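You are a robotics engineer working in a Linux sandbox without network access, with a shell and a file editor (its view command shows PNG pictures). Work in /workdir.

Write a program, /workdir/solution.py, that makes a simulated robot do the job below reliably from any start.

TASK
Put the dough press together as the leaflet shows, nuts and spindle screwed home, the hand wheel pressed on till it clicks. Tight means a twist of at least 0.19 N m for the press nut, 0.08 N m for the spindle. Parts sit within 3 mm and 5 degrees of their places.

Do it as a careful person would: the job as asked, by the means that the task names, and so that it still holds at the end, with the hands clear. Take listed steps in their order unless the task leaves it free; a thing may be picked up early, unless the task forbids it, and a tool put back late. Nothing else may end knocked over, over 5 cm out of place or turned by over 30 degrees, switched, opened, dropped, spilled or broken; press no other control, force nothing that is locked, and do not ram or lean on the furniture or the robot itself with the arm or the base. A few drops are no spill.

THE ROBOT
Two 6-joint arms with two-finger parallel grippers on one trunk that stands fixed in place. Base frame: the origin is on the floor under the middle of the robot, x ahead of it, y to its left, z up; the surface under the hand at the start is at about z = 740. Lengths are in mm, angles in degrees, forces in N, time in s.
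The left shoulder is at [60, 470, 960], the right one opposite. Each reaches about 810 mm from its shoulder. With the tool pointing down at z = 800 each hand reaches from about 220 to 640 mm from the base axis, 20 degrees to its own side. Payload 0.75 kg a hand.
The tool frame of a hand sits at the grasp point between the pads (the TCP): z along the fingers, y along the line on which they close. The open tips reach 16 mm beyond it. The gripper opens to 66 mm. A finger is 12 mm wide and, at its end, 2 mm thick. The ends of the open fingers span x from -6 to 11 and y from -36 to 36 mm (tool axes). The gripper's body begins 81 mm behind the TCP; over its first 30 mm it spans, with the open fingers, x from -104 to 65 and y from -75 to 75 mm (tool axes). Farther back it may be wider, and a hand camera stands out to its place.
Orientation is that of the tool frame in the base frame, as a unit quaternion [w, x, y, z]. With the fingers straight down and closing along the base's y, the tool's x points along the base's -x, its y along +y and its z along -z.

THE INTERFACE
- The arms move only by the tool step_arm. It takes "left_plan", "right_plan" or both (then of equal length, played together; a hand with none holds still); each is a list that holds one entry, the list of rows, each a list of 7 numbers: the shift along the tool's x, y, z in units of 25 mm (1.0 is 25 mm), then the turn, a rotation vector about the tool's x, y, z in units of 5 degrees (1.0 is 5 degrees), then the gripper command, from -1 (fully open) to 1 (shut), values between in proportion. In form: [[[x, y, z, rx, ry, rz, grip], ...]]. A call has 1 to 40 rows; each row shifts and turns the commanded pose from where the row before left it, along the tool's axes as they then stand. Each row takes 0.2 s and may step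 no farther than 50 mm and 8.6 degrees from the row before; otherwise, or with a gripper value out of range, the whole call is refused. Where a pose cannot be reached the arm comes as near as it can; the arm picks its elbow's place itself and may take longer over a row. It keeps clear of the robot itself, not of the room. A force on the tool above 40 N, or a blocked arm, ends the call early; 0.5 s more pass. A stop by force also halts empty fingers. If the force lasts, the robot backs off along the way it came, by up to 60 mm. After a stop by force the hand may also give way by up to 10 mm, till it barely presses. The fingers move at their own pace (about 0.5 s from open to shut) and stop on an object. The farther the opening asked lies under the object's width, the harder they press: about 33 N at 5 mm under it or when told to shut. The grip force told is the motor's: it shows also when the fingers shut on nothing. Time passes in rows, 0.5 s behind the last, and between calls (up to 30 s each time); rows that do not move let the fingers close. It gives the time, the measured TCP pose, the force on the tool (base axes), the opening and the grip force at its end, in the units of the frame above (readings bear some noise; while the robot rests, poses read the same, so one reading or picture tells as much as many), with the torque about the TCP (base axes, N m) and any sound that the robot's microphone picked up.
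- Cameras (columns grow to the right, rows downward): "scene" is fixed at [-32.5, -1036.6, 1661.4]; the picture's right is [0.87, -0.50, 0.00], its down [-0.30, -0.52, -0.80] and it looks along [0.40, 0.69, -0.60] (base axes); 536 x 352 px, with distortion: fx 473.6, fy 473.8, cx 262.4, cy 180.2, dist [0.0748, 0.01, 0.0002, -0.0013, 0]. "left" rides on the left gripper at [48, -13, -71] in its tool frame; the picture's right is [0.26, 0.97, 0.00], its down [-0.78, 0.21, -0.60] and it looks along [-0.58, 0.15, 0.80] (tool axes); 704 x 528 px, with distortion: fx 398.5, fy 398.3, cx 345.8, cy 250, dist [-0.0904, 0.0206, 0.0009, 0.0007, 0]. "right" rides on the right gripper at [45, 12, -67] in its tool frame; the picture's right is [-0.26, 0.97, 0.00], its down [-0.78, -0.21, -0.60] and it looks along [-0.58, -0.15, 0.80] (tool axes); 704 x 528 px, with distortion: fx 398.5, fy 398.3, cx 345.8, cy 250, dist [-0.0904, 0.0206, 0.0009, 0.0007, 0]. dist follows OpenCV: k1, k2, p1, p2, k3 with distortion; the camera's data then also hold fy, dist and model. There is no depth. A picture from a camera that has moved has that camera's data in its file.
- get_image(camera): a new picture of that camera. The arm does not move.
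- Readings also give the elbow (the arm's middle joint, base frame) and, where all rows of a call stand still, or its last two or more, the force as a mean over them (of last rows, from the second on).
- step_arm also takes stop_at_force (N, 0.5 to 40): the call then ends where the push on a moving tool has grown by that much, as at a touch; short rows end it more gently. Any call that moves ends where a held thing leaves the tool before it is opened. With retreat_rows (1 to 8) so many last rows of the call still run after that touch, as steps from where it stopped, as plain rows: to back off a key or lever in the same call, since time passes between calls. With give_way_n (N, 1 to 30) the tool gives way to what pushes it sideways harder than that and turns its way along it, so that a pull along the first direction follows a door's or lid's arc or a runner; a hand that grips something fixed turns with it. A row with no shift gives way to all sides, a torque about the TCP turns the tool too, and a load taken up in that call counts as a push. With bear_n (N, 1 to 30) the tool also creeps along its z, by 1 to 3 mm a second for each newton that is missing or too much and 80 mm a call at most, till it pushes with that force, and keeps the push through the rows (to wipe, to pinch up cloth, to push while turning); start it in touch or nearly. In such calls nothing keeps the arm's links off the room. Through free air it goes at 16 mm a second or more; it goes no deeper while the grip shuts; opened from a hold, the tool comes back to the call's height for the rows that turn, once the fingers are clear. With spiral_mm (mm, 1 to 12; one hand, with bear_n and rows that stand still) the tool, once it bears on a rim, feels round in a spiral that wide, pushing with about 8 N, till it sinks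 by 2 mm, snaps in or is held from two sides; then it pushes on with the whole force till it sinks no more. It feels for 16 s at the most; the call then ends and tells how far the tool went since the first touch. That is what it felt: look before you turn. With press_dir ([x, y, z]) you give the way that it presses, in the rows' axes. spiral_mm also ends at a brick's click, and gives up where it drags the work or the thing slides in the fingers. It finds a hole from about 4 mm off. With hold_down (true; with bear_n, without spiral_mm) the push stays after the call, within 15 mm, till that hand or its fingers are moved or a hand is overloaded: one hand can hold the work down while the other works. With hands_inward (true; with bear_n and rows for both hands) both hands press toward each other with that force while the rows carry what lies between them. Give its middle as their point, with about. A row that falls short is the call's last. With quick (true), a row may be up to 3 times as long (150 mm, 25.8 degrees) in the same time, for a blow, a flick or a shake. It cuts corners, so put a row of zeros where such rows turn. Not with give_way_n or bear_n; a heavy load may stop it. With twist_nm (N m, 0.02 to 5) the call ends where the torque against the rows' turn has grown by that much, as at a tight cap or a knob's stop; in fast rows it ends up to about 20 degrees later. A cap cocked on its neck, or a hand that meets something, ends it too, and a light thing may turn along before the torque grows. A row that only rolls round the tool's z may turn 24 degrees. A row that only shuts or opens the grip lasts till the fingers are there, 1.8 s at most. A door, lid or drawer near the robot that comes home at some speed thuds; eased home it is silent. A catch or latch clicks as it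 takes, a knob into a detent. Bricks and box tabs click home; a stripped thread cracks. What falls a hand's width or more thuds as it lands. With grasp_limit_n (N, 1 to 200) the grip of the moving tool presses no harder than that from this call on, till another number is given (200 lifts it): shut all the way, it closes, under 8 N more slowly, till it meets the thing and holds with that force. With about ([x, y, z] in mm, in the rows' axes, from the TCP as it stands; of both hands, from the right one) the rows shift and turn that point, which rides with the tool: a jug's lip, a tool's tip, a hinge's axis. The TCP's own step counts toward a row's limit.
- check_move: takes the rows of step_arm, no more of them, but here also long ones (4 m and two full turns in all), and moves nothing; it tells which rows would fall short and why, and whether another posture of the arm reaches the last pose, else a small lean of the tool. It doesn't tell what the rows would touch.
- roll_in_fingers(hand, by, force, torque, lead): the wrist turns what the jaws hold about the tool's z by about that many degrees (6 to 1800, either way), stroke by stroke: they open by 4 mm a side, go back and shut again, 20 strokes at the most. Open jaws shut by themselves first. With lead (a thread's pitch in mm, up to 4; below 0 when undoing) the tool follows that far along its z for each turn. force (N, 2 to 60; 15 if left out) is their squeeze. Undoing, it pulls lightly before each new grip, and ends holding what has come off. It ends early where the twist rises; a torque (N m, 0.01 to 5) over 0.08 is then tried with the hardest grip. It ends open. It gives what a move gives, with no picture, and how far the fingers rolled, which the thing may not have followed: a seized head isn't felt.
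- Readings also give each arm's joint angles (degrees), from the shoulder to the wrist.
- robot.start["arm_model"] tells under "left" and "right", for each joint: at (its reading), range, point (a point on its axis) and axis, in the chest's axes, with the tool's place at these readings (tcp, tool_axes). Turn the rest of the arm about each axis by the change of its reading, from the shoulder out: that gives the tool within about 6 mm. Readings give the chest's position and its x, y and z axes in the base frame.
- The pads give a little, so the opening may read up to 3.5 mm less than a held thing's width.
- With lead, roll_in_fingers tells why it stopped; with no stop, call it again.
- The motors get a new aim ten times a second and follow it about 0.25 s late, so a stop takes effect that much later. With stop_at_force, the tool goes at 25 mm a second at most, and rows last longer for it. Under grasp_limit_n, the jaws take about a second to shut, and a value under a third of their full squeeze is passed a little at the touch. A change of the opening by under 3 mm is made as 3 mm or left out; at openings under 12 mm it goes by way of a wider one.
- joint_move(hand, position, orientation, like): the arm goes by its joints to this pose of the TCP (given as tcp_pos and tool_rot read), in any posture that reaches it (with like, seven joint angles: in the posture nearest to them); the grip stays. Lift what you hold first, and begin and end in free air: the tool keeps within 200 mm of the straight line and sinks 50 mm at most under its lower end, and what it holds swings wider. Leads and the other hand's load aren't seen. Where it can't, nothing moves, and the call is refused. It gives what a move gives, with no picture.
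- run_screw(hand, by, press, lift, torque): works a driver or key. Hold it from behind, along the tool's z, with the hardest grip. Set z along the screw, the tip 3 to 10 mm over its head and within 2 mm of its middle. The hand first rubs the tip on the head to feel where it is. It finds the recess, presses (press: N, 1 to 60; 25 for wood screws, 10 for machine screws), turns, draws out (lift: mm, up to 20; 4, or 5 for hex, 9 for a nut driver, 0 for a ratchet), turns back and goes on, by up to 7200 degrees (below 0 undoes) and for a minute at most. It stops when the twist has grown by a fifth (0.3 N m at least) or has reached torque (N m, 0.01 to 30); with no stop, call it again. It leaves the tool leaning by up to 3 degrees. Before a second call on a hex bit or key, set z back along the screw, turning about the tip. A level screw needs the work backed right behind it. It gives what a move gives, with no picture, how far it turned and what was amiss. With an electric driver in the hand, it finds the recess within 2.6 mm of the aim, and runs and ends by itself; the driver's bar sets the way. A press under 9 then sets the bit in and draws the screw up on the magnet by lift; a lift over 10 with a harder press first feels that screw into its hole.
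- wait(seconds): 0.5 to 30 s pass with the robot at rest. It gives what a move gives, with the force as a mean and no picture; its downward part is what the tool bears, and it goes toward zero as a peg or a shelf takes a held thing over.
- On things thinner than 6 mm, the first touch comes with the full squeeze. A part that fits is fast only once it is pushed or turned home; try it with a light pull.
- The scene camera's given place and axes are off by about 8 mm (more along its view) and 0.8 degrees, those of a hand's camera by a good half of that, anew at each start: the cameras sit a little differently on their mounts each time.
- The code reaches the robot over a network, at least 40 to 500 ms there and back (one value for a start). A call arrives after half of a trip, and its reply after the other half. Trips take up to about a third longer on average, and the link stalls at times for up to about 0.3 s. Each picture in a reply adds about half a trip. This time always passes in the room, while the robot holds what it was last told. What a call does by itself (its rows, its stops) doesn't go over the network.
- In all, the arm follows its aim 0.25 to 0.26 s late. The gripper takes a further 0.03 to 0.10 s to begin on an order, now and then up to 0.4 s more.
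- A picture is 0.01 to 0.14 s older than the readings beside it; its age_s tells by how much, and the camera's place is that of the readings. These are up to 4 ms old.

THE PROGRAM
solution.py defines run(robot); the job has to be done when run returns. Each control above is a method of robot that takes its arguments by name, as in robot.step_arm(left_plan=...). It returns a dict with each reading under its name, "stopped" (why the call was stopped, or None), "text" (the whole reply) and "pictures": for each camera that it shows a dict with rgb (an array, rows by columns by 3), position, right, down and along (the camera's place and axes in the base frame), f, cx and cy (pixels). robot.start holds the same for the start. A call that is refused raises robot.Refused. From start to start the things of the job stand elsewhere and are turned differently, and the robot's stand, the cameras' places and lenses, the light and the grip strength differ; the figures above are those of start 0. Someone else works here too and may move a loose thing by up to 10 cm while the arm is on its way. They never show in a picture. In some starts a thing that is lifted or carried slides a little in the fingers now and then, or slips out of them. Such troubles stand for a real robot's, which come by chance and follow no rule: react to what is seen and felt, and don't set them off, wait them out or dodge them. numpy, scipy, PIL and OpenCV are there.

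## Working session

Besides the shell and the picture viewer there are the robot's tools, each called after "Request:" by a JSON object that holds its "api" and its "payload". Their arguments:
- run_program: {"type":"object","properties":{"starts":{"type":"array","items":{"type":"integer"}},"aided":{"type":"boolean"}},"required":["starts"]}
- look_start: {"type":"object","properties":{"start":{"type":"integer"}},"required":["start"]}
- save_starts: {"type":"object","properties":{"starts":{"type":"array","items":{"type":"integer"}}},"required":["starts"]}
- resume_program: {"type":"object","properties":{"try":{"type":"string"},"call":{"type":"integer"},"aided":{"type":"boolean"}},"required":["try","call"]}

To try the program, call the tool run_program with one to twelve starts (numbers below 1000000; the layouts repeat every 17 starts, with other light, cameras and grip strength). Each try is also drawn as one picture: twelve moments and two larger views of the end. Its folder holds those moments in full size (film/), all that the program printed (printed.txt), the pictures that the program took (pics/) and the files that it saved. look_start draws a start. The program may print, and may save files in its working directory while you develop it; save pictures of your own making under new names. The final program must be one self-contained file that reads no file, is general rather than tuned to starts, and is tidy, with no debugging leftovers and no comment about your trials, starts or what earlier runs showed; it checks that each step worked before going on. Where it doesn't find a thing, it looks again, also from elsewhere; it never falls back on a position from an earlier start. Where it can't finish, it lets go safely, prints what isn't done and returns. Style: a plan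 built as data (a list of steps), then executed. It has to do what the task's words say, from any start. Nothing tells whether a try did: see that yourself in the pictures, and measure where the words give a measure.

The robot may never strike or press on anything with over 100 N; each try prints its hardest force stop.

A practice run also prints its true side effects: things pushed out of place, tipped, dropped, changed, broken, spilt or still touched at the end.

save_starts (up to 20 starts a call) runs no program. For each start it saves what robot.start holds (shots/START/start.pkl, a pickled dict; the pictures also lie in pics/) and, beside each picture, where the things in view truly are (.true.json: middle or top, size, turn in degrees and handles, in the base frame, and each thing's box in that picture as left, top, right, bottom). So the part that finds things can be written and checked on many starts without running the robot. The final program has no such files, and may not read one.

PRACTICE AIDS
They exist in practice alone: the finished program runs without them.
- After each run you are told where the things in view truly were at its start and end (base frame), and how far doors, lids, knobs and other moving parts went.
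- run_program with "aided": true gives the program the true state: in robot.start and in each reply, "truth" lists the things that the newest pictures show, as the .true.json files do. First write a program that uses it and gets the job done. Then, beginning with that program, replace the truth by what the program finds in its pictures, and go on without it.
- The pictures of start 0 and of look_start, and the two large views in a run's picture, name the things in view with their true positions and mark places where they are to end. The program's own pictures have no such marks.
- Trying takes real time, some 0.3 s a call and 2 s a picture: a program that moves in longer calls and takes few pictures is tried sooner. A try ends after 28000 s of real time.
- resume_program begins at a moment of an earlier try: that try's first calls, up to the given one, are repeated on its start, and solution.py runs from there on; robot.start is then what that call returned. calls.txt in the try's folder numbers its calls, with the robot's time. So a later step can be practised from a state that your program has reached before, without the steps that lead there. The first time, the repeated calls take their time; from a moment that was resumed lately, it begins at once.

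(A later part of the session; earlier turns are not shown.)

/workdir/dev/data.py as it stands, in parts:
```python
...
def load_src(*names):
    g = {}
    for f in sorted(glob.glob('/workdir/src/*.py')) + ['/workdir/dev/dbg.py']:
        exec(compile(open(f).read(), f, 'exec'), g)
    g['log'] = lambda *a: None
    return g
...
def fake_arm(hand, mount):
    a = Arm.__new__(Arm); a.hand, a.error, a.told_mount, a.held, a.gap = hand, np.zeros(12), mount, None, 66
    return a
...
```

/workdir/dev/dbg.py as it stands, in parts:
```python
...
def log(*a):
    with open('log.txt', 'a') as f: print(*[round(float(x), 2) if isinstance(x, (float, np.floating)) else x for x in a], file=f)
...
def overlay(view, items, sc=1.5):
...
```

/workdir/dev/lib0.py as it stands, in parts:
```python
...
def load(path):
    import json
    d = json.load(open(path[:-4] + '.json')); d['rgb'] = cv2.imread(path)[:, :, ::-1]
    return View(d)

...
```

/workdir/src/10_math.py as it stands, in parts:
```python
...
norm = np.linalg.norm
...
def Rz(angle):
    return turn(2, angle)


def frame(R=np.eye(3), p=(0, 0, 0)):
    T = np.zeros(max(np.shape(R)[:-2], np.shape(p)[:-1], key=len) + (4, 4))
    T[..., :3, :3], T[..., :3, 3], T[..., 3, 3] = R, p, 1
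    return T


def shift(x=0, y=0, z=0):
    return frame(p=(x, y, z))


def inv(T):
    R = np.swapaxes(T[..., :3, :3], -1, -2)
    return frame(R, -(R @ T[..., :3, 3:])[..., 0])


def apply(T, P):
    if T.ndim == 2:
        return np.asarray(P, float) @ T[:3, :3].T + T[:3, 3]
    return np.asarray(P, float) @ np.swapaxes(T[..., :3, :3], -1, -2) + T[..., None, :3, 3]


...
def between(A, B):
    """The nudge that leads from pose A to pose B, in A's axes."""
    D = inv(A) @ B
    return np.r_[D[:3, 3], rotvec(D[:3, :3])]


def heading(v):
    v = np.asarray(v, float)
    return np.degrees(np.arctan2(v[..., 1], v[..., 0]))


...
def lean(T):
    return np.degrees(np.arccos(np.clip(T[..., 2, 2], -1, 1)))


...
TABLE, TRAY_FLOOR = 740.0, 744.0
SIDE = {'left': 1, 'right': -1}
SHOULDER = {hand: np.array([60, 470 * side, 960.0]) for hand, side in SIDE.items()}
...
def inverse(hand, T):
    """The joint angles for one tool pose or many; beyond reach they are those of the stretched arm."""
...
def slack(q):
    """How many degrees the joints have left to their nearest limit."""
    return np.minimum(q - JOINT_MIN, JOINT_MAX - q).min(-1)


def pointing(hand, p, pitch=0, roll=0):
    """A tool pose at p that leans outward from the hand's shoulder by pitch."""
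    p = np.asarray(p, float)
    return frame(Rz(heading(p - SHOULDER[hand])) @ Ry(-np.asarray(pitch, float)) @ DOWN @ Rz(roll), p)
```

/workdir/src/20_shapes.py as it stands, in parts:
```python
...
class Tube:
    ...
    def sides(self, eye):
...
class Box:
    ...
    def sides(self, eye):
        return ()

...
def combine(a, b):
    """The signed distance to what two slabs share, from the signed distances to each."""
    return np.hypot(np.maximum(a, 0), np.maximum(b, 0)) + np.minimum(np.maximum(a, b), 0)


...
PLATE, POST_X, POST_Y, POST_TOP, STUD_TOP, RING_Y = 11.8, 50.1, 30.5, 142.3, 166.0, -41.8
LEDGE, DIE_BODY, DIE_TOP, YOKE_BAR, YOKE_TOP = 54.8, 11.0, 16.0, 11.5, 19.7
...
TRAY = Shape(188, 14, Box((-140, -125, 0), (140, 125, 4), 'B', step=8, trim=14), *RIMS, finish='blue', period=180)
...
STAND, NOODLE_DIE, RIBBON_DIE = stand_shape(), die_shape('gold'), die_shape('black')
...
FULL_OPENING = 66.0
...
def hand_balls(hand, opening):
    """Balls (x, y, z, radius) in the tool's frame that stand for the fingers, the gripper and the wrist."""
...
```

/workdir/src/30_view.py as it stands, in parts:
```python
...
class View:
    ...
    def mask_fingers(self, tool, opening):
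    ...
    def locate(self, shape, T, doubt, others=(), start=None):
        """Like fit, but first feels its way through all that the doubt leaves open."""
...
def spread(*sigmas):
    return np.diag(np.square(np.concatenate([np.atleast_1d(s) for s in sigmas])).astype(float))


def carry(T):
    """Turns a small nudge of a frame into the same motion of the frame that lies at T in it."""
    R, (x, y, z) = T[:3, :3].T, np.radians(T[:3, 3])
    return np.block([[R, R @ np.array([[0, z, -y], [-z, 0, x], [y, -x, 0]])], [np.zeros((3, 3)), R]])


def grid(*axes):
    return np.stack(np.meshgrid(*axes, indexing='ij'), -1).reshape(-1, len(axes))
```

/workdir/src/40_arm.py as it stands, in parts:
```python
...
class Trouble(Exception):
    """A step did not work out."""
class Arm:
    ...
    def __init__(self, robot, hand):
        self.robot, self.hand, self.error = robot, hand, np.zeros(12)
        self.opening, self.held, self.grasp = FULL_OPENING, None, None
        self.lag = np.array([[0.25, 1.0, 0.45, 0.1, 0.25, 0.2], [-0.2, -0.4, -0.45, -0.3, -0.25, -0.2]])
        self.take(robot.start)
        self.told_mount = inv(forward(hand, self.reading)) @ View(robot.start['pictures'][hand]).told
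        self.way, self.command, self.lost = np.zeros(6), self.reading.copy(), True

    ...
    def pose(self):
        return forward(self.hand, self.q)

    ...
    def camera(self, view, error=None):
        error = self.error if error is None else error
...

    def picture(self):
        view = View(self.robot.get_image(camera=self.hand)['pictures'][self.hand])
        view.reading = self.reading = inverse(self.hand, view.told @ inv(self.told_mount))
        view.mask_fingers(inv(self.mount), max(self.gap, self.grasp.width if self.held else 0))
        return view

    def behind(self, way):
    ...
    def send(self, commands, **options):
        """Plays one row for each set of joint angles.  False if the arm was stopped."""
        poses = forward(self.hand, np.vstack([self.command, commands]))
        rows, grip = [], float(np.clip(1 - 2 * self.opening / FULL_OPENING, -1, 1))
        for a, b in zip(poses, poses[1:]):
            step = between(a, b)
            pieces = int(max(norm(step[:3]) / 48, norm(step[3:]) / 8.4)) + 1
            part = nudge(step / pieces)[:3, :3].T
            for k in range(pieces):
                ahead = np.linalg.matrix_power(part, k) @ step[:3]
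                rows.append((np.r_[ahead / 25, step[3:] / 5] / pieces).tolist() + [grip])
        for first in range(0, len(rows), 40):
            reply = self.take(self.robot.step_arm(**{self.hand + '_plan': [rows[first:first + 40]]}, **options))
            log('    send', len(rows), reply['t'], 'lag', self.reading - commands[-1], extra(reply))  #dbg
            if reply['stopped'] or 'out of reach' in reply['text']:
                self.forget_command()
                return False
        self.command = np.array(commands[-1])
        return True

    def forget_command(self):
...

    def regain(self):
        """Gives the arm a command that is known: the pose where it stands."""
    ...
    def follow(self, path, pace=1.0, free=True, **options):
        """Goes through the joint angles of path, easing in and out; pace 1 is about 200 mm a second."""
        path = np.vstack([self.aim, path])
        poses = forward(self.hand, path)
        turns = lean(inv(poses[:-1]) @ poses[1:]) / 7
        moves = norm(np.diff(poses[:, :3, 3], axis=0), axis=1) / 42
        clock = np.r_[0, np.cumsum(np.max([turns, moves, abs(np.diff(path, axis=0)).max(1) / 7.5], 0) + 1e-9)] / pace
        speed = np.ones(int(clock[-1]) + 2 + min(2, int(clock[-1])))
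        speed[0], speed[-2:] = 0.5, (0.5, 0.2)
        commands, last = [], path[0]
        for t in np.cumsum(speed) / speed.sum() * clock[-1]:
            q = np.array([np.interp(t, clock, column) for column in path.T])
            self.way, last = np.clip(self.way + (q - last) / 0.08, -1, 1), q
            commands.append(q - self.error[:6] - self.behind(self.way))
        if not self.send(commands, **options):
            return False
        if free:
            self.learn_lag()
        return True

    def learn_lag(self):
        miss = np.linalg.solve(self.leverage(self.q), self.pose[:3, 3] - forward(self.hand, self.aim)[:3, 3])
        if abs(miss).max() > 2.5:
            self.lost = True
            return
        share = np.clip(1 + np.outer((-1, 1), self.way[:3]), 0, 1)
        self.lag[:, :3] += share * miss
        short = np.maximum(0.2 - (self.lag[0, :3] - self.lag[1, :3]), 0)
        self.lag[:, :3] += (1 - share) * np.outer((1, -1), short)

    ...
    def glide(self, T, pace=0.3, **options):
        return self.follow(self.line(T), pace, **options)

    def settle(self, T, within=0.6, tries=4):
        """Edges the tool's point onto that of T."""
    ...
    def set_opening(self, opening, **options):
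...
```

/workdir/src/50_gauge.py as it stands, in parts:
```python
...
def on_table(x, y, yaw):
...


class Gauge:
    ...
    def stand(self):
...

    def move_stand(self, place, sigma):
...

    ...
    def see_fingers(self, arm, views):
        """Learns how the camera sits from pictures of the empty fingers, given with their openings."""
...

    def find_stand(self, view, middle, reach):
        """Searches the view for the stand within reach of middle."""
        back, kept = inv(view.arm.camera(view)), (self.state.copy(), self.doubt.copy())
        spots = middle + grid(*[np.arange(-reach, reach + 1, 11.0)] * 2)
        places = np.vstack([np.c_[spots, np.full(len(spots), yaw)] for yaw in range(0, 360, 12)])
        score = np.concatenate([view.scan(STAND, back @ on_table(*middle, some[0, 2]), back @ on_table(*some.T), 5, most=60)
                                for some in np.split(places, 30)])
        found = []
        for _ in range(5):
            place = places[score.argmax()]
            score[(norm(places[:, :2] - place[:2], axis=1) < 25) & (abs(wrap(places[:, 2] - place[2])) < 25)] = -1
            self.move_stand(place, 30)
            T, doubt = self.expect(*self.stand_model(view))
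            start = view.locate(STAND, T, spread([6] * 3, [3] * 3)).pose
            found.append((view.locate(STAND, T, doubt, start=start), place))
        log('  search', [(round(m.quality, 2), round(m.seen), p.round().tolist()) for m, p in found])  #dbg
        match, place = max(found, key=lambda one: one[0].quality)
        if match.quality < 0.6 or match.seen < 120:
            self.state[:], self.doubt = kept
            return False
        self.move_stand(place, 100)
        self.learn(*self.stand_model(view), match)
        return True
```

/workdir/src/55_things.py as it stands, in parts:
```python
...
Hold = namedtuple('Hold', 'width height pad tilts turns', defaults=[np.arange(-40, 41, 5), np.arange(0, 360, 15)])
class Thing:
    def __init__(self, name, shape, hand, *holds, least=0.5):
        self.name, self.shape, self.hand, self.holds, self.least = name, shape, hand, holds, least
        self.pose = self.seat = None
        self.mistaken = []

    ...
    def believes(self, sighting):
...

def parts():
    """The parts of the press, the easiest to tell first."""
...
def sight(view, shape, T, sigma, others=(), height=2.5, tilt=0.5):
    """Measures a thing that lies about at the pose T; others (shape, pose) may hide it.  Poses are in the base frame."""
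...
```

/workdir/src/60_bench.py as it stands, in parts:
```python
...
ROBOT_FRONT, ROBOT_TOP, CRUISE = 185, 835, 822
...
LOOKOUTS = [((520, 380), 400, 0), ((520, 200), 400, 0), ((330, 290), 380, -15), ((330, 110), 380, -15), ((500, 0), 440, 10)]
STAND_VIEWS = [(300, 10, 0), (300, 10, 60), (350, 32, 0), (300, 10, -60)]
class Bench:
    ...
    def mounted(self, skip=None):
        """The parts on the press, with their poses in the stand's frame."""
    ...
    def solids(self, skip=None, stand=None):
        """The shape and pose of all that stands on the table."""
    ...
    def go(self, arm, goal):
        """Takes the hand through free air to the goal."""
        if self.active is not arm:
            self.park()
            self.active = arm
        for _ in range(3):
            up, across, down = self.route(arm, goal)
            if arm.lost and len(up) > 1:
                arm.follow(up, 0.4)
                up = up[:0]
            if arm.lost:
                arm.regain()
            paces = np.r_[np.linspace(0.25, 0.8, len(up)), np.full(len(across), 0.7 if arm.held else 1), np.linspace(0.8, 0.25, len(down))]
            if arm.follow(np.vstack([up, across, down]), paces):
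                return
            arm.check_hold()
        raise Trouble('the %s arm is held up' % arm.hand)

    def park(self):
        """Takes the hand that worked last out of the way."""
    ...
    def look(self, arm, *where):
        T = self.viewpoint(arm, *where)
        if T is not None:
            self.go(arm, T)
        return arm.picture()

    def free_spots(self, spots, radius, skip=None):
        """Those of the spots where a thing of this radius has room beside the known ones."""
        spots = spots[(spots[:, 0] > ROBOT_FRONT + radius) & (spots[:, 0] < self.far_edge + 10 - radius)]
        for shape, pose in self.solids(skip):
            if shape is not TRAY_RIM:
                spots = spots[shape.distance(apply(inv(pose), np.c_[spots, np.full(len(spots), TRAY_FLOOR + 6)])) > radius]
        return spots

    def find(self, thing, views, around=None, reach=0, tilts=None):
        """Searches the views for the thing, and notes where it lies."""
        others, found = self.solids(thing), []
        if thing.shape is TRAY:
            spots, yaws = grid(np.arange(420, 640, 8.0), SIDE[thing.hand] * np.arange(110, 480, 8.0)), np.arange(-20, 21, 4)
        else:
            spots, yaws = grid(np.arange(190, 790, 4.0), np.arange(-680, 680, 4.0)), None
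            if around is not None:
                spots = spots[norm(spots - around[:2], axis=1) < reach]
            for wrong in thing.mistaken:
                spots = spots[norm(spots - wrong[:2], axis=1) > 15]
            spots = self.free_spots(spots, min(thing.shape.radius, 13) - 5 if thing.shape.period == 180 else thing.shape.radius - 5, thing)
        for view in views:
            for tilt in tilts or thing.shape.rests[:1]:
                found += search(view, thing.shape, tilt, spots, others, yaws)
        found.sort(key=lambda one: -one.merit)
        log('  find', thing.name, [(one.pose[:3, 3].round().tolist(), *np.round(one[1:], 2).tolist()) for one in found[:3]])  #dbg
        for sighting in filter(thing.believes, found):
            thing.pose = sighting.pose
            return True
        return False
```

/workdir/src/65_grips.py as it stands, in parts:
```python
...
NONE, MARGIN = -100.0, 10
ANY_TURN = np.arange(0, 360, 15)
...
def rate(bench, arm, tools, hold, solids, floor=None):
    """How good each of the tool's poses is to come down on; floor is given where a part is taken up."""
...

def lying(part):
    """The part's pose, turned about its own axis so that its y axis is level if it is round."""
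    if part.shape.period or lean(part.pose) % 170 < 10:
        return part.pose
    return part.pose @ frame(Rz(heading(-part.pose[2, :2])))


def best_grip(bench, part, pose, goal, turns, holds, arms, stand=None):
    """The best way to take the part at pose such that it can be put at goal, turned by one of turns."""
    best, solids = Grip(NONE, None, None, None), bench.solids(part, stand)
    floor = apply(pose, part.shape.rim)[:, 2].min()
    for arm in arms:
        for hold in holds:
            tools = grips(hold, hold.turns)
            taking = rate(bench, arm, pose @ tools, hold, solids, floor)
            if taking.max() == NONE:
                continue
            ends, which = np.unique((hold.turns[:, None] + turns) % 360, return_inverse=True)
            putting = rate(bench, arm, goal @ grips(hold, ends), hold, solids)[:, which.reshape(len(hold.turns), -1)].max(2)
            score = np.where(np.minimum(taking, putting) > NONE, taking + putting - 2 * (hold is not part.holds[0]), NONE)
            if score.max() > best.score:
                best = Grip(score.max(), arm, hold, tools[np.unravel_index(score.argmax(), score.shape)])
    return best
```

```bash
cd /workdir; python - <<'EOF'
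s=open('src/65_grips.py').read()
a=s.index("def lying("); b=s.index("def best_grip")
s=s[:a]+s[b:]
open('src/65_grips.py','w').write(s)

s=open('src/40_arm.py').read()
s=s.replace("self.opening, self.held, self.grasp = FULL_OPENING, None, None","self.opening, self.held, self.hold, self.grip, self.white = FULL_OPENING, None, None, None, None")
s=s.replace('''        view.reading = self.reading = inverse(self.hand, view.told @ inv(self.told_mount))
        view.mask_fingers(inv(self.mount), max(self.gap, self.grasp.width if self.held else 0))
        return view
''','''        view.arm, view.reading = self, inverse(self.hand, view.told @ inv(self.told_mount))
        self.reading = view.reading
        if masked:
            view.mask_fingers(inv(self.mount), self.gap + 2 * (self.opening == 0))
        return view

    def check_hold(self):
        if self.held and self.gap < self.hold.width - 7:
            part, self.held = self.held, None
            part.last = self.pose[:3, 3]
            raise Trouble('the %s slipped out of the fingers' % part.name)
''').replace("def picture(self):","def picture(self, masked=True):")
s=s.replace("        clock = np.r_[0, np.cumsum(np.max([turns, moves, abs(np.diff(path, axis=0)).max(1) / 7.5], 0) + 1e-9)] / pace","        clock = np.r_[0, np.cumsum(np.max([turns, moves, abs(np.diff(path, axis=0)).max(1) / 7.5], 0) / pace + 1e-9)]")
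s=s.replace('''        if free:
            self.learn_lag()''','''        if free and not self.lost:
            self.learn_lag()''')
s=s.replace("self.lag[:, :3] += share * miss","self.lag[:, :3] += 0.8 * share * miss")
s=s.replace('''            if reply['stopped'] or 'out of reach' in reply['text']:
                self.forget_command()
                return False
''','''            if reply['stopped'] or 'out of reach' in reply['text']:
                self.forget_command()
                self.check_hold()
                return False
''').replace('''        self.command = np.array(commands[-1])
        return True''','''        self.command = np.array(commands[-1])
        self.check_hold()
        return True''')
open('src/40_arm.py','w').write(s)

s=open('src/55_things.py').read()
s=s.replace("self.pose = self.seat = None","self.pose = self.seat = self.last = None")
open('src/55_things.py','w').write(s)

s=open('src/60_bench.py').read()
s=s.replace("            arm.check_hold()\n","")
s=s.replace('''        if T is not None:
            self.go(arm, T)
        return arm.picture()
''','''        if T is not None:
            self.go(arm, T)
        return arm.picture()

    def see_stand(self, view):
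        """The stand's pose as this picture shows it, or None."""
        arm, others = view.arm, self.mounted()
        if arm.held:
            others.append((arm.held.shape, inv(self.gauge.stand) @ arm.pose @ arm.grip))
        match = self.gauge.see_stand(view, others)
        return match and arm.camera(view) @ match.pose
''')
s+='''
    def look_for(self, part):
        """Searches for a part: about where it was last, then all over the table."""
        part.pose, hands = None, sorted(SIDE, key=lambda hand: hand != part.hand)
        if part.last is not None:
            arm = self.active or self.arms[part.hand]
            for distance, roll in ((280, 0), (340, 50)):
                view = self.look(arm, (*part.last[:2], TABLE + 10), distance, 0, roll)
                if self.find(part, [view], part.last, 190) or self.find(part, [view], part.last, 190, part.shape.rests[1:]):
                    return
        for hand in hands:
            for (x, y), distance, pitch in LOOKOUTS:
                view = self.look(self.arms[hand], (x, SIDE[hand] * y, TABLE + 10), distance, pitch, 0, -0.12)
                if self.find(part, [view], tilts=part.shape.rests):
                    return
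        raise Trouble('the %s is nowhere to be seen' % part.name)
'''
s=s.replace("            for tilt in tilts or thing.shape.rests[:1]:","            for tilt in thing.shape.rests[:1] if tilts is None else tilts:")
open('src/60_bench.py','w').write(s)
EOF
cat > src/70_setup.py <<'EOF'


# ---------------------------------------------------------------- getting to know the arms and the bench

def check_cameras(bench):
    """Raises both hands and learns from the fingers how each camera sits."""
    for hand, arm in bench.arms.items():
        arm.regain()
        arm.glide(shift(z=max(0, 1000 - arm.pose[2, 3])) @ arm.pose, 0.8)
        for y in (370, 300, 440):
            arm.follow(np.linspace(arm.aim, inverse(hand, pointing(hand, (400, SIDE[hand] * y, 1050), 50)), 20)[1:])
            views = []
            for opening in (25, 45, FULL_OPENING):
                arm.set_opening(opening)
                views.append((arm.picture(masked=False), arm.gap))
            if bench.gauge.see_fingers(arm, views):
                break
        else:
            raise Trouble('the %s camera does not show the fingers' % hand)
        bench.active = arm
        bench.park()


def find_stand(bench, arm, middle=(480, 0), reach=220):
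    """Searches for the stand from several sides."""
    for aside, roll in (((0, 0), 0), ((0, 90), 0), ((0, -90), 0), ((-110, 0), 40), ((90, 0), -40)):
        view = bench.look(arm, (*np.add(middle, aside), TABLE + 40), 420, 10, roll, -0.18)
        if bench.gauge.find_stand(view, np.array(middle, float), reach, bench.mounted()):
            bench.stand_found = True
            return
    raise Trouble('the stand is nowhere to be seen')


def study_stand(bench, arm):
    """Looks at the stand from four sides, which also tells the arm's errors."""
    for _ in range(3):
        if not bench.stand_found:
            find_stand(bench, arm)
        middle = apply(bench.gauge.stand, (0, 0, 50))
        if sum(bench.see_stand(bench.look(arm, middle, *way)) is not None for way in STAND_VIEWS) >= 3:
            return
        bench.stand_found = False
    raise Trouble('the stand cannot be made out')


def survey(bench, hand):
    """Finds the stand, the tray and the parts on one hand's side."""
    arm, tray = bench.arms[hand], bench.trays[hand == 'right']
    study_stand(bench, arm)
    views = [bench.look(arm, (x, SIDE[hand] * y, TABLE + 10), distance, pitch, 0, -0.12) for (x, y), distance, pitch in LOOKOUTS[::-1]]
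    for view in views:
        bench.see_stand(view)
    bench.find(tray, views[-2:])
    middle = np.array([480, SIDE[hand] * 280]) if tray.pose is None else tray.middle
    for thing in bench.things[2:]:
        if thing.hand == hand:
            bench.find(thing, views, middle, 120 if thing is bench.socket else 340)
    for view in views[1::3]: snap('survey', view, bench.solids())  #dbg
EOF
cat > src/75_carry.py <<'EOF'


# ---------------------------------------------------------------- taking parts up and putting them down

def measure_loose(bench, part, view, sigma):
    sighting = sight(view, part.shape, part.pose, sigma, bench.solids(part), height=min(sigma, 3))
    log('  loose', part.name, sighting[1:], between(part.pose, sighting.pose))  #dbg
    snap(part.name, view, [(part.shape, sighting.pose)])  #dbg
    if part.believes(sighting):
        part.pose = sighting.pose
    return part.believes(sighting)


def measure_held(arm, view):
    """Measures how the part sits between the pads."""
    part, into = arm.held, carry(shift(-arm.hold.pad[0], 0, -arm.hold.pad[1]) @ arm.grip)
    for sigmas in ((1, 0.4, 1, 0.7, 2, 1), (3, 0.5, 4, 1, 12, 2)):
        match = view.locate(part.shape, inv(arm.mount) @ arm.grip, into @ spread(sigmas) @ into.T)
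        log('  held', part.name, match.quality, match.seen, between(arm.grip, arm.mount @ match.pose))  #dbg
        if match.quality > part.least - 0.05:
            arm.grip = arm.mount @ match.pose
            return True
    return False


def take(bench, part, grip):
    """Takes the part up.  False if it does not lie where it was thought to."""
    arm, hold = grip.arm, grip.hold
    arm.opening, planned = min(hold.width + MARGIN, FULL_OPENING), part.pose
    over = apply(planned, part.shape.rim)[:, 2].max() - apply(planned @ grip.tool, (0, 0, 16))[2] + 7
    bench.go(arm, shift(z=over + 35) @ planned @ grip.tool)
    for rise, sigma in ((over, 7), (0, 2), (0, 1)):
        part.last = part.middle
        if not measure_loose(bench, part, arm.picture(), sigma):
            if sigma == 1:
                break
            part.mistaken += [part.last] * (sigma == 7 and part.doubted)
            part.pose, part.doubted = None, True
            return False
        moved = between(planned, part.pose)
        if norm(moved[:3]) > 18 or norm(moved[3:]) > 12:
            return False
        tool = shift(z=rise) @ part.pose @ grip.tool
        if sigma > 1:
            arm.glide(tool, 0.15)
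        if rise == 0:
            arm.settle(tool, 0.7 if hold.pad[0] == 0 else 1.3, 3)
    arm.set_opening(0)
    log('  closed', part.name, arm.gap, arm.reply[arm.hand + '_gripper_force'], between(tool, arm.pose))  #dbg
    if abs(arm.gap - hold.width + 1) > 5.5:
        arm.set_opening(min(hold.width + MARGIN, FULL_OPENING))
        arm.glide(shift(z=over + 20) @ arm.pose, 0.2)
        return False
    arm.held, arm.hold, arm.grip = part, hold, inv(arm.pose) @ part.pose
    arm.grip[1, 3] -= apply(arm.grip, (0, 0, hold.height))[1]
    part.pose, part.seat, part.doubted, part.mistaken = None, None, False, []
    arm.glide(shift(z=25) @ arm.pose, 0.15)
    view = arm.picture()
    measure_held(arm, view)
    snap('held', view, [(part.shape, arm.pose @ arm.grip)])  #dbg
    return True


def best_turn(bench, arm, goal, turns):
    """The goal for the held part, turned as suits the arm."""
    goals = goal @ frame(Rz(turns))
    score = rate(bench, arm, goals @ inv(arm.grip), arm.hold, bench.solids())
    log('  best turn', score.max(), turns[score.argmax()])  #dbg
    return goals[score.argmax()] if score.max() > NONE else None


def let_go(arm, rise=30):
    part, arm.held = arm.held, None
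    part.pose = arm.pose @ arm.grip
    part.last = part.middle
    arm.set_opening(min(arm.hold.width + MARGIN, FULL_OPENING))
    arm.glide(shift(z=rise) @ arm.pose, 0.15, free=False)


def set_down(bench, arm, goal):
    """Stands the held part on the table."""
    part = arm.held
    bench.go(arm, shift(z=15) @ goal @ inv(arm.grip))
    measure_held(arm, arm.picture())
    arm.glide(shift(z=-4) @ goal @ inv(arm.grip), 0.06, free=False)
    log('  set down', between(goal, arm.pose @ arm.grip))  #dbg
    let_go(arm, 45)
    part.pose = frame(goal[:3, :3], part.pose[:3, 3])
    if not measure_loose(bench, part, arm.picture(), 4):
        part.pose = None


def open_places(bench, part, near, avoid=None):
    """Poses on the bare table where the part has room, the nearest first."""
    spots = bench.free_spots(grid(np.arange(240, 480, 20.0), np.arange(-480, 481, 20.0)), part.shape.radius + 40, part)
    for tray in bench.trays:
        if tray.pose is not None:
            spots = spots[TRAY.distance(apply(inv(tray.pose), np.c_[spots, np.full(len(spots), TABLE + 2)])) > part.shape.radius + 12]
    if avoid is not None:
        spots = spots[~avoid(spots, part.shape.radius + 40)]
    places = []
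    for spot in spots[np.argsort(norm(spots - near, axis=1))]:
        if all(norm(spot - other[:2, 3]) > 35 for other in places):
            places.append(shift(*spot, TABLE))
    return places[:14]


def move_aside(bench, part, near, suits=lambda place: True, avoid=None):
    """Takes the part to an open place that suits; False if the part has to be looked at again first."""
    for place in filter(suits, open_places(bench, part, near, avoid)):
        grip = best_grip(bench, part, part.pose, place, ANY_TURN, part.holds, bench.arms.values())
        if grip.score > NONE:
            if not take(bench, part, grip):
                return False
            goal = best_turn(bench, grip.arm, place, ANY_TURN)
            set_down(bench, grip.arm, place if goal is None else goal)
            return True
    raise Trouble('no hand can get at the %s' % part.name)


def fetch(bench, part, seat, turns, holds):
    """Gets the part into a hand so that it can go to its seat, by way of the table where a new grip is needed."""
    for _ in range(8):
        if part.pose is None:
            bench.look_for(part)

        def grip_at(pose):
            return best_grip(bench, part, pose, bench.gauge.stand @ seat, turns, holds, bench.arms.values())

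        grip = grip_at(part.pose)
        log(' fetch', part.name, grip.score, grip.arm and (grip.arm.hand, 180 - lean(grip.tool), inverse(grip.arm.hand, part.pose @ grip.tool).round()))  #dbg
        if grip.score == NONE:
            move_aside(bench, part, (310, 230 * SIDE[part.hand]), lambda place: grip_at(place).score > 10)
        elif take(bench, part, grip):
            return grip.arm
    raise Trouble('the %s cannot be taken up' % part.name)
EOF
cat > src/80_stand.py <<'EOF'


# ---------------------------------------------------------------- sliding the stand within reach

POST_HOLD, TRAILER = Hold(14, 92, (2, 5)), 110.0
PLATE_RIM = np.array([(x, y) for x in (-75, -25, 25, 75) for y in (-80, -27, 27, 80) if abs(x) == 75 or abs(y) == 80], float)


def flat(places, points):
    """Where points of the stand lie when it is at the places (x, y, yaw)."""
    spun = np.exp(1j * np.radians(places[..., 2:])) * (np.asarray(points, float) @ (1, 1j))
    return np.stack([spun.real, spun.imag], -1) + places[..., None, :2]


def shortfall(places):
    """By how much the hands miss the comfortable reach to the seats when the stand is at the places."""
    P = flat(places, [(0, POST_Y), (0, RING_Y), (POST_X, POST_Y), (-POST_X, POST_Y)])
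    left, right = (norm(P - SHOULDER[hand][:2], axis=-1) for hand in SIDE)
    return (np.maximum(left[..., 0] - 558, 0) + 0.15 * np.maximum(left[..., 1] - 540, 0)
            + 2 * np.maximum(right[..., 2:].max(-1) - 545, 0))


def trail(place, side, paths):
    """The stand's places while one post follows each of the paths; it swings round like a trailer."""
    post, yaw, places = np.array([side * POST_X, POST_Y]), np.full(len(paths), place[2]), []
    for k in range(paths.shape[1]):
        step = paths[:, k] - paths[:, max(k - 1, 0)]
        yaw = yaw + np.degrees(norm(step, axis=1) * np.sin(np.radians(yaw + heading((0, 5) - post) - heading(step))) / TRAILER)
        places.append(np.c_[paths[:, k] - flat(np.c_[0 * step, yaw], [post])[:, 0], yaw])
    return np.stack(places, 1)


def plate_distance(places, points):
    """How near the points come to the plate while it goes through the places."""
    d = (np.asarray(points, float) @ (1, 1j) - places[..., :1] - 1j * places[..., 1:2]) * np.exp(-1j * np.radians(places[..., 2:]))
    return combine(abs(d.real) - 75, abs(d.imag) - 80).min(-2)


def plan_slide(bench):
    """The arm, the post, the tool's poses and the stand's places for the best next pull."""
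    place, loose = bench.gauge.state[24:], [part for part in bench.parts.values() if part.pose is not None and part.seat is None]
    ends, options = grid(np.arange(230, 421, 15.0), np.arange(-130, 131, 15.0)), []
    shares = np.linspace(0, 1, 17)[:, None]
    for side in (-1, 1):
        start = flat(place, [(side * POST_X, POST_Y)])[0]
        for bend in (-120, -60, 0, 60, 120):
            aside = (ends - start) @ [[0, 1], [-1, 0]] / np.maximum(norm(ends - start, axis=1), 100)[:, None]
            paths = start + shares * (ends - start)[:, None] + 2 * bend * shares * (1 - shares) * aside[:, None]
            places = trail(place, side, paths)
            rim = flat(places, PLATE_RIM)
            room = rim[..., 0].min((1, 2)) - ROBOT_FRONT - 8
            for tray in (tray for tray in bench.trays if tray.pose is not None):
                inside = (rim - tray.pose[:2, 3]) @ tray.pose[:2, :2]
                gaps = combine(abs(inside[..., 0]) - 140, abs(inside[..., 1]) - 125).min(2)
                corners = plate_distance(places, apply(tray.pose, grid((-137, 137), (-122, 122), [0]))[:, :2]).min(1)
                room = np.minimum(room, np.minimum(gaps.min(1), corners) + max(0, 12 - gaps[0, 0]))
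            cost = shortfall(places[:, -1]) + 2 * np.maximum(18 - room, 0) + abs(bend) / 25 + 0.02 * norm(ends - start, axis=1)
            if loose:
                cost += 6 * (plate_distance(places, [part.middle[:2] for part in loose]) < 45).sum(1)
            options += [(cost[k], side, paths[k], places[k]) for k in np.argsort(cost)[:25]]
    for cost, side, path, places in sorted(options, key=lambda option: option[0]):
        for arm in sorted(bench.arms.values(), key=lambda arm: norm(path - SHOULDER[arm.hand][:2], axis=1).sum()):
            pitch = np.clip((norm(path - SHOULDER[arm.hand][:2], axis=1).max() - 590) / 3, 22, 45)
            tools = pointing(arm.hand, np.c_[path, np.full(len(path), TABLE + POST_HOLD.height)], pitch)
            tools = tools @ shift(-POST_HOLD.pad[0], 0, -POST_HOLD.pad[1])
            balls = hand_balls(arm.hand, 36)
            if min(slack(inverse(arm.hand, tools)).min(), slack(inverse(arm.hand, shift(z=90) @ tools[0])) + 3) > 2 and \
                    STAND.distance(apply(inv(on_table(*places.T)) @ tools, balls[:, :3])).__sub__(balls[:, 3]).min() > 4:
                log(' slide plan', cost, arm.hand, side, pitch, path[0], path[8], path[-1], places[-1], shortfall(places[-1]))  #dbg
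                return arm, side, tools, places
    raise Trouble('no hand can slide the stand')


def pull(bench, arm, side, tools):
    """Takes the stand by a post and leads that post through the tool's poses."""
    post, start = shift(side * POST_X, POST_Y), bench.gauge.stand
    arm.opening = 36
    bench.go(arm, shift(z=90) @ tools[0])
    for rise in (40, 0):
        seen = bench.see_stand(arm.picture())
        if seen is None:
            return False
        off = (seen @ post - start @ post)[:3, 3]
        arm.glide(shift(*off) @ shift(z=rise) @ tools[0], 0.2)
    arm.settle(shift(*off) @ tools[0], 1.5, 2)
    arm.set_opening(0)
    place, lead, held = bench.gauge.state[24:].copy(), np.zeros(2), 8 < arm.gap < 17
    track = [flat(place, [post[:2, 3]])[0]]
    first, level = apply(arm.pose, (POST_HOLD.pad[0], 0, POST_HOLD.pad[1]))[:2], arm.pose[2, 3] - tools[0][2, 3] - 2
    for tool in [*tools[2::2], tools[-1], tools[-1]] * held:
        free = arm.glide(shift(*lead, level) @ tool, 0.2, free=False)
        track.append(apply(arm.pose, (POST_HOLD.pad[0], 0, POST_HOLD.pad[1]))[:2] - first + track[0])
        miss = tool[:2, 3] - arm.pose[:2, 3]
        log('  pull', tool[:3, 3], 'miss', miss, 'lead', lead, arm.gap, arm.reply[arm.hand + '_contact_force'], arm.pose[2, 3])  #dbg
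        if not free or arm.gap < 8 or tool is tools[-1] and norm(miss) < 5:
            break
        lead = lead + 0.7 * miss
        lead *= min(1, 70 / max(norm(lead), 1))
    arm.glide(arm.pose, 0.2, free=False)
    arm.set_opening(36)
    arm.glide(shift(z=95) @ arm.pose, 0.25)
    fine = np.vstack([np.linspace(a, b, 4, endpoint=False) for a, b in zip(track, track[1:])] + [track[-1]])
    bench.gauge.move_stand(trail(place, side, fine[None])[0, -1], 15)
    log('  predicted', bench.gauge.state[24:])  #dbg
    return True


def bring_stand_near(bench):
    """Slides the stand to where both hands reach all its seats from above."""
    for _ in range(6):
        log(' stand', bench.gauge.state[24:], shortfall(bench.gauge.state[24:]))  #dbg
        if shortfall(bench.gauge.state[24:]) < 28:
            return
        arm, side, tools, places = plan_slide(bench)

        def swept(spots, room):
            return plate_distance(places, spots) < room

        for part in bench.parts.values():
            for _ in range(4):
                if part.seat is None and part.pose is not None and part.pose[2, 3] < TRAY_FLOOR + 6 and \
                        swept([part.middle[:2]], part.shape.radius + 22)[0] and not bench.in_tray(part):
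                    move_aside(bench, part, (300, 300 * SIDE[part.hand]), avoid=swept)
        pull(bench, arm, side, tools)
        find_stand(bench, arm, bench.gauge.state[24:26].copy(), 70)
        for way in STAND_VIEWS[:2]:
            bench.see_stand(bench.look(arm, apply(bench.gauge.stand, (0, 0, 50)), *way))
    raise Trouble('the stand is not within reach')
EOF
python - <<'EOF'
import re
s=open('/workdir/src/80_stand.py').read()
s=s.replace("STAND.distance(apply(inv(on_table(*places.T)) @ tools, balls[:, :3])).__sub__(balls[:, 3]).min() > 4","(STAND.distance(apply(inv(on_table(*places.T)) @ tools, balls[:, :3])) - balls[:, 3]).min() > 4")
s=s.replace(''' and part.pose[2, 3] < TRAY_FLOOR + 6 and \\
                        swept([part.middle[:2]], part.shape.radius + 22)[0] and not bench.in_tray(part):''',''' and bench.off_trays(part.middle[None, :2], -10)[0] and \\
                        swept([part.middle[:2]], part.shape.radius + 22)[0]:''')
open('/workdir/src/80_stand.py','w').write(s)
s=open('/workdir/src/75_carry.py').read()
a=s.index("    for tray in bench.trays:"); b=s.index("    if avoid is not None")
s=s[:a]+"    spots = spots[bench.off_trays(spots, part.shape.radius + 12)]\n"+s[b:]
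open('/workdir/src/75_carry.py','w').write(s)
s=open('/workdir/src/60_bench.py').read()
s=s.replace("    def find(self, thing",'''    def off_trays(self, spots, room):
        clear = np.ones(len(spots), bool)
        for tray in self.trays:
            if tray.pose is not None:
                inside = abs((spots - tray.pose[:2, 3]) @ tray.pose[:2, :2])
                clear &= combine(inside[:, 0] - 140, inside[:, 1] - 125) > room
        return clear

    def find(self, thing''')
open('/workdir/src/60_bench.py','w').write(s)
s=open('/workdir/src/55_things.py').read()
s=s.replace("self.mistaken = []","self.doubted, self.mistaken = False, []")
open('/workdir/src/55_things.py','w').write(s)
s=open('/workdir/src/50_gauge.py').read()
s=s.replace("def find_stand(self, view, middle, reach):","def find_stand(self, view, middle, reach, others=()):")
s=s.replace('''            start = view.locate(STAND, T, spread([6] * 3, [3] * 3)).pose
            found.append((view.locate(STAND, T, doubt, start=start), place))''','''            hiding = [(shape, T @ pose) for shape, pose in others]
            start = view.locate(STAND, T, spread([6] * 3, [3] * 3), hiding).pose
            found.append((view.locate(STAND, T, doubt, [(shape, start @ pose) for shape, pose in others], start), place))''')
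open('/workdir/src/50_gauge.py','w').write(s)
s=open('/workdir/dev/dbg.py').read()
s+='''SNAP=[0]
def snap(tag, view, items):
    back = inv(view.arm.camera(view)); SNAP[0] += 1
    im = overlay(view, [(m, back @ T) for m, T in items], 1.5); name = 's%03d_%s' % (SNAP[0], tag.replace(' ', '_'))
    cv2.imwrite(name + '.jpg', im, [cv2.IMWRITE_JPEG_QUALITY, 88]); log('  snap', name)
'''
open('/workdir/dev/dbg.py','w').write(s)
EOF
cat > dev/t10.py <<'EOF'
from data import *
import time
G=Bench.find.__globals__; G['Arm']=lambda robot,h: fake_arm(h,np.eye(4)); G['log']=lambda *a: print(*[round(float(x),1) if isinstance(x,(float,np.floating)) else x.round() if isinstance(x,np.ndarray) else x for x in a[1:]],end=' | ')
B=pickle.load(open('benches.pkl','rb')); M={'press barrel':'barrel','press nut':'first nut','press nut2':'second nut'}
A=(0,POST_Y); DT=LEDGE+DIE_BODY; YK=POST_TOP
SEATS=[('noodle die',shift(*A,LEDGE)),('ribbon die',shift(0,RING_Y,PLATE)),('barrel',shift(*A,DT)),('piston',shift(*A,LEDGE+DIE_TOP+4)),('yoke',shift(*A,YK)),
 ('first nut',shift(POST_X,POST_Y,YK+YOKE_BAR)),('second nut',shift(-POST_X,POST_Y,YK+YOKE_BAR)),('spindle',shift(*A,YK+YOKE_TOP)),('hand wheel',shift(*A,YK+YOKE_TOP+14))]
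for s,(poses,state) in B.items():
    b=Bench(None); b.stand_found=True; b.gauge.state[24:]=state[24:]; poses={M.get(k,k):v for k,v in poses.items()}
    for t in b.things: t.pose=poses[t.name]
    t0=time.time(); print(s,end=' ')
    for k in range(3):
        if shortfall(b.gauge.state[24:])<28: break
        arm,side,tools,places=plan_slide(b); b.gauge.state[24:]=places[-1]
    print(round(time.time()-t0,1),end='\n      '); t0=time.time()
    for n,seat in SEATS:
        p=b.parts[n]; g=best_grip(b,p,p.pose,b.gauge.stand@seat,np.array([0,180]) if n=='yoke' else ANY_TURN,p.holds[:1] if 'nut' in n else p.holds,b.arms.values()); p.seat=seat
        print(n[:3],'--' if g.score==NONE else '%s%d %.0f/%.0f'%(g.arm.hand[0],g.hold is not p.holds[0],g.score,180-lean(g.tool)),end='; ')
    print(round(time.time()-t0,1))
EOF
cd dev; python t10.py
```

```text
17 22.1 right -1 22.0 [525. -66.] [385. -46.] [245. -25.] [300. -46. 370.] 10.5 | 0.3
      noo l0 17/5; rib l0 4/20; bar l0 17/10; pis l0 18/0; yok r1 16/5; fir r0 17/0; sec r0 17/0; spi r1 9/70; han r0 17/0; 1.1
18 20.9 right -1 22.0 [ 614. -145.] [ 437. -115.] [260. -85.] [292. -36.  88.] 5.4 | 0.2
      noo l0 15/5; rib l0 17/5; bar l0 18/10; pis l0 18/0; yok r0 16/5; fir r0 17/0; sec r0 15/0; spi r1 12/75; han r0 17/0; 1.3
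19 7.2 right 1 22.0 [500. -96.] [380. -64.] [290.  20.] [347.   5. 133.] 0.0 | 0.3
      noo l0 18/5; rib l0 17/0; bar l0 19/0; pis l0 18/0; yok r1 15/20; fir r0 17/0; sec r0 17/0; spi r1 12/55; han r0 17/0; 1.3
20 6.1 right 1 24.2 [584. -65.] [437. -22.] [290.  20.] [348.  14. 143.] 0.0 | 0.2
      noo l0 18/5; rib l0 17/0; bar l0 19/0; pis l0 13/30; yok r1 15/15; fir r0 17/0; sec r0 17/0; spi --; han r0 17/0; 1.1
21 15.7 left 1 32.6 [570.   8.] [475. -16.] [380. -40.] [322. -45. 334.] 11.7 | 0.3
      noo l0 18/5; rib l0 12/15; bar l0 19/0; pis l0 15/20; yok r1 14/25; fir r0 17/0; sec r0 17/0; spi r1 12/70; han r0 17/0; 1.1
22 17.1 right 1 22.0 [497. -23.] [375. -39.] [260.   5.] [316. -14. 130.] 0.0 | 0.2
      noo l0 18/5; rib l0 17/0; bar l0 19/0; pis l0 18/5; yok r0 16/0; fir r0 17/0; sec r0 17/0; spi r1 6/45; han r0 18/0; 1.2
23 5.5 right 1 22.0 [548. -72.] [419. -26.] [290.  20.] [349.  20. 148.] 0.0 | 0.2
      noo l0 18/5; rib l0 17/0; bar l0 19/0; pis l0 18/5; yok r1 16/0; fir r0 17/0; sec r0 17/0; spi r1 12/65; han r0 17/0; 1.3
24 12.2 right 1 22.0 [450. -11.] [357. -48.] [260. -25.] [308.   9. 184.] 0.0 | 0.2
      noo l0 17/5; rib l0 17/0; bar l0 18/0; pis l0 18/0; yok r0 16/0; fir r0 17/0; sec r0 17/0; spi --; han r0 17/0; 1.2
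25 27.3 left 1 22.0 [566. 195.] [443.  55.] [260.  20.] [317.  32. 160.] 0.0 | 0.2
      noo l0 17/5; rib l0 17/0; bar l0 19/0; pis l0 16/15; yok r1 9/40; fir r0 17/0; sec r0 15/0; spi --; han r0 16/5; 0.9
26 5.9 right 1 22.9 [565. -47.] [420. -21.] [275.   5.] [333.  15. 159.] 0.0 | 0.2
      noo l0 17/5; rib l0 16/0; bar l0 19/0; pis l0 18/0; yok r1 15/5; fir r0 16/0; sec --; spi r1 12/40; han r0 16/0; 1.2
27 22.7 right 1 22.0 [520. -72.] [379. -91.] [275.   5.] [331. -11. 133.] 2.7 | 0.2
      noo l0 18/5; rib l0 17/0; bar l0 18/5; pis l0 17/10; yok r1 17/0; fir r0 17/0; sec r0 17/0; spi --; han r0 16/0; 1.1
28 11.7 left 1 24.6 [544.  16.] [402.   3.] [260. -10.] [313.  15. 174.] 0.0 | 0.2
      noo l0 17/5; rib l0 18/0; bar l0 18/0; pis l0 19/0; yok r1 16/0; fir r0 16/0; sec r0 17/0; spi r1 12/65; han r0 17/0; 1.3
29 47.2 left -1 23.1 [643. 162.] [420.  97.] [260. -70.] [304. -32. 432.] 10.0 | 0.3
      noo l0 18/5; rib l0 16/5; bar l0 19/0; pis l0 15/20; yok r1 15/15; fir --; sec r0 16/0; spi --; han r0 16/5; 1.1
30 11.3 right 1 22.0 [460. -57.] [350. -78.] [245. -40.] [296. -11. 179.] 4.6 | 0.2
      noo l0 17/5; rib l0 18/0; bar l0 18/0; pis l0 18/0; yok r1 14/25; fir r0 17/0; sec r0 17/0; spi --; han r0 17/0; 1.1
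31 10.6 left 1 22.0 [398.  51.] [352.   7.] [290.  20.] [348.  11. 140.] 0.0 | 0.2
      noo l0 17/5; rib l0 17/0; bar l0 19/0; pis l0 18/0; yok r1 16/5; fir r0 17/0; sec r0 17/0; spi r1 12/45; han r0 17/0; 1.4
32 11.1 left 1 22.0 [495. 175.] [393.  98.] [290.  20.] [347.   6. 135.] 0.0 | 0.2
      noo l0 18/5; rib l0 17/0; bar l0 19/0; pis l0 18/0; yok r1 15/20; fir r0 15/0; sec --; spi r1 13/70; han r0 17/0; 1.0
33 12.4 right 1 25.0 [595. -75.] [443. -28.] [290.  20.] [349.  20. 149.] 0.0 | 0.2
      noo l0 18/5; rib l0 17/0; bar l0 18/5; pis l0 16/15; yok r1 15/10; fir r0 17/0; sec r0 17/0; spi --; han r0 17/0; 0.8
```

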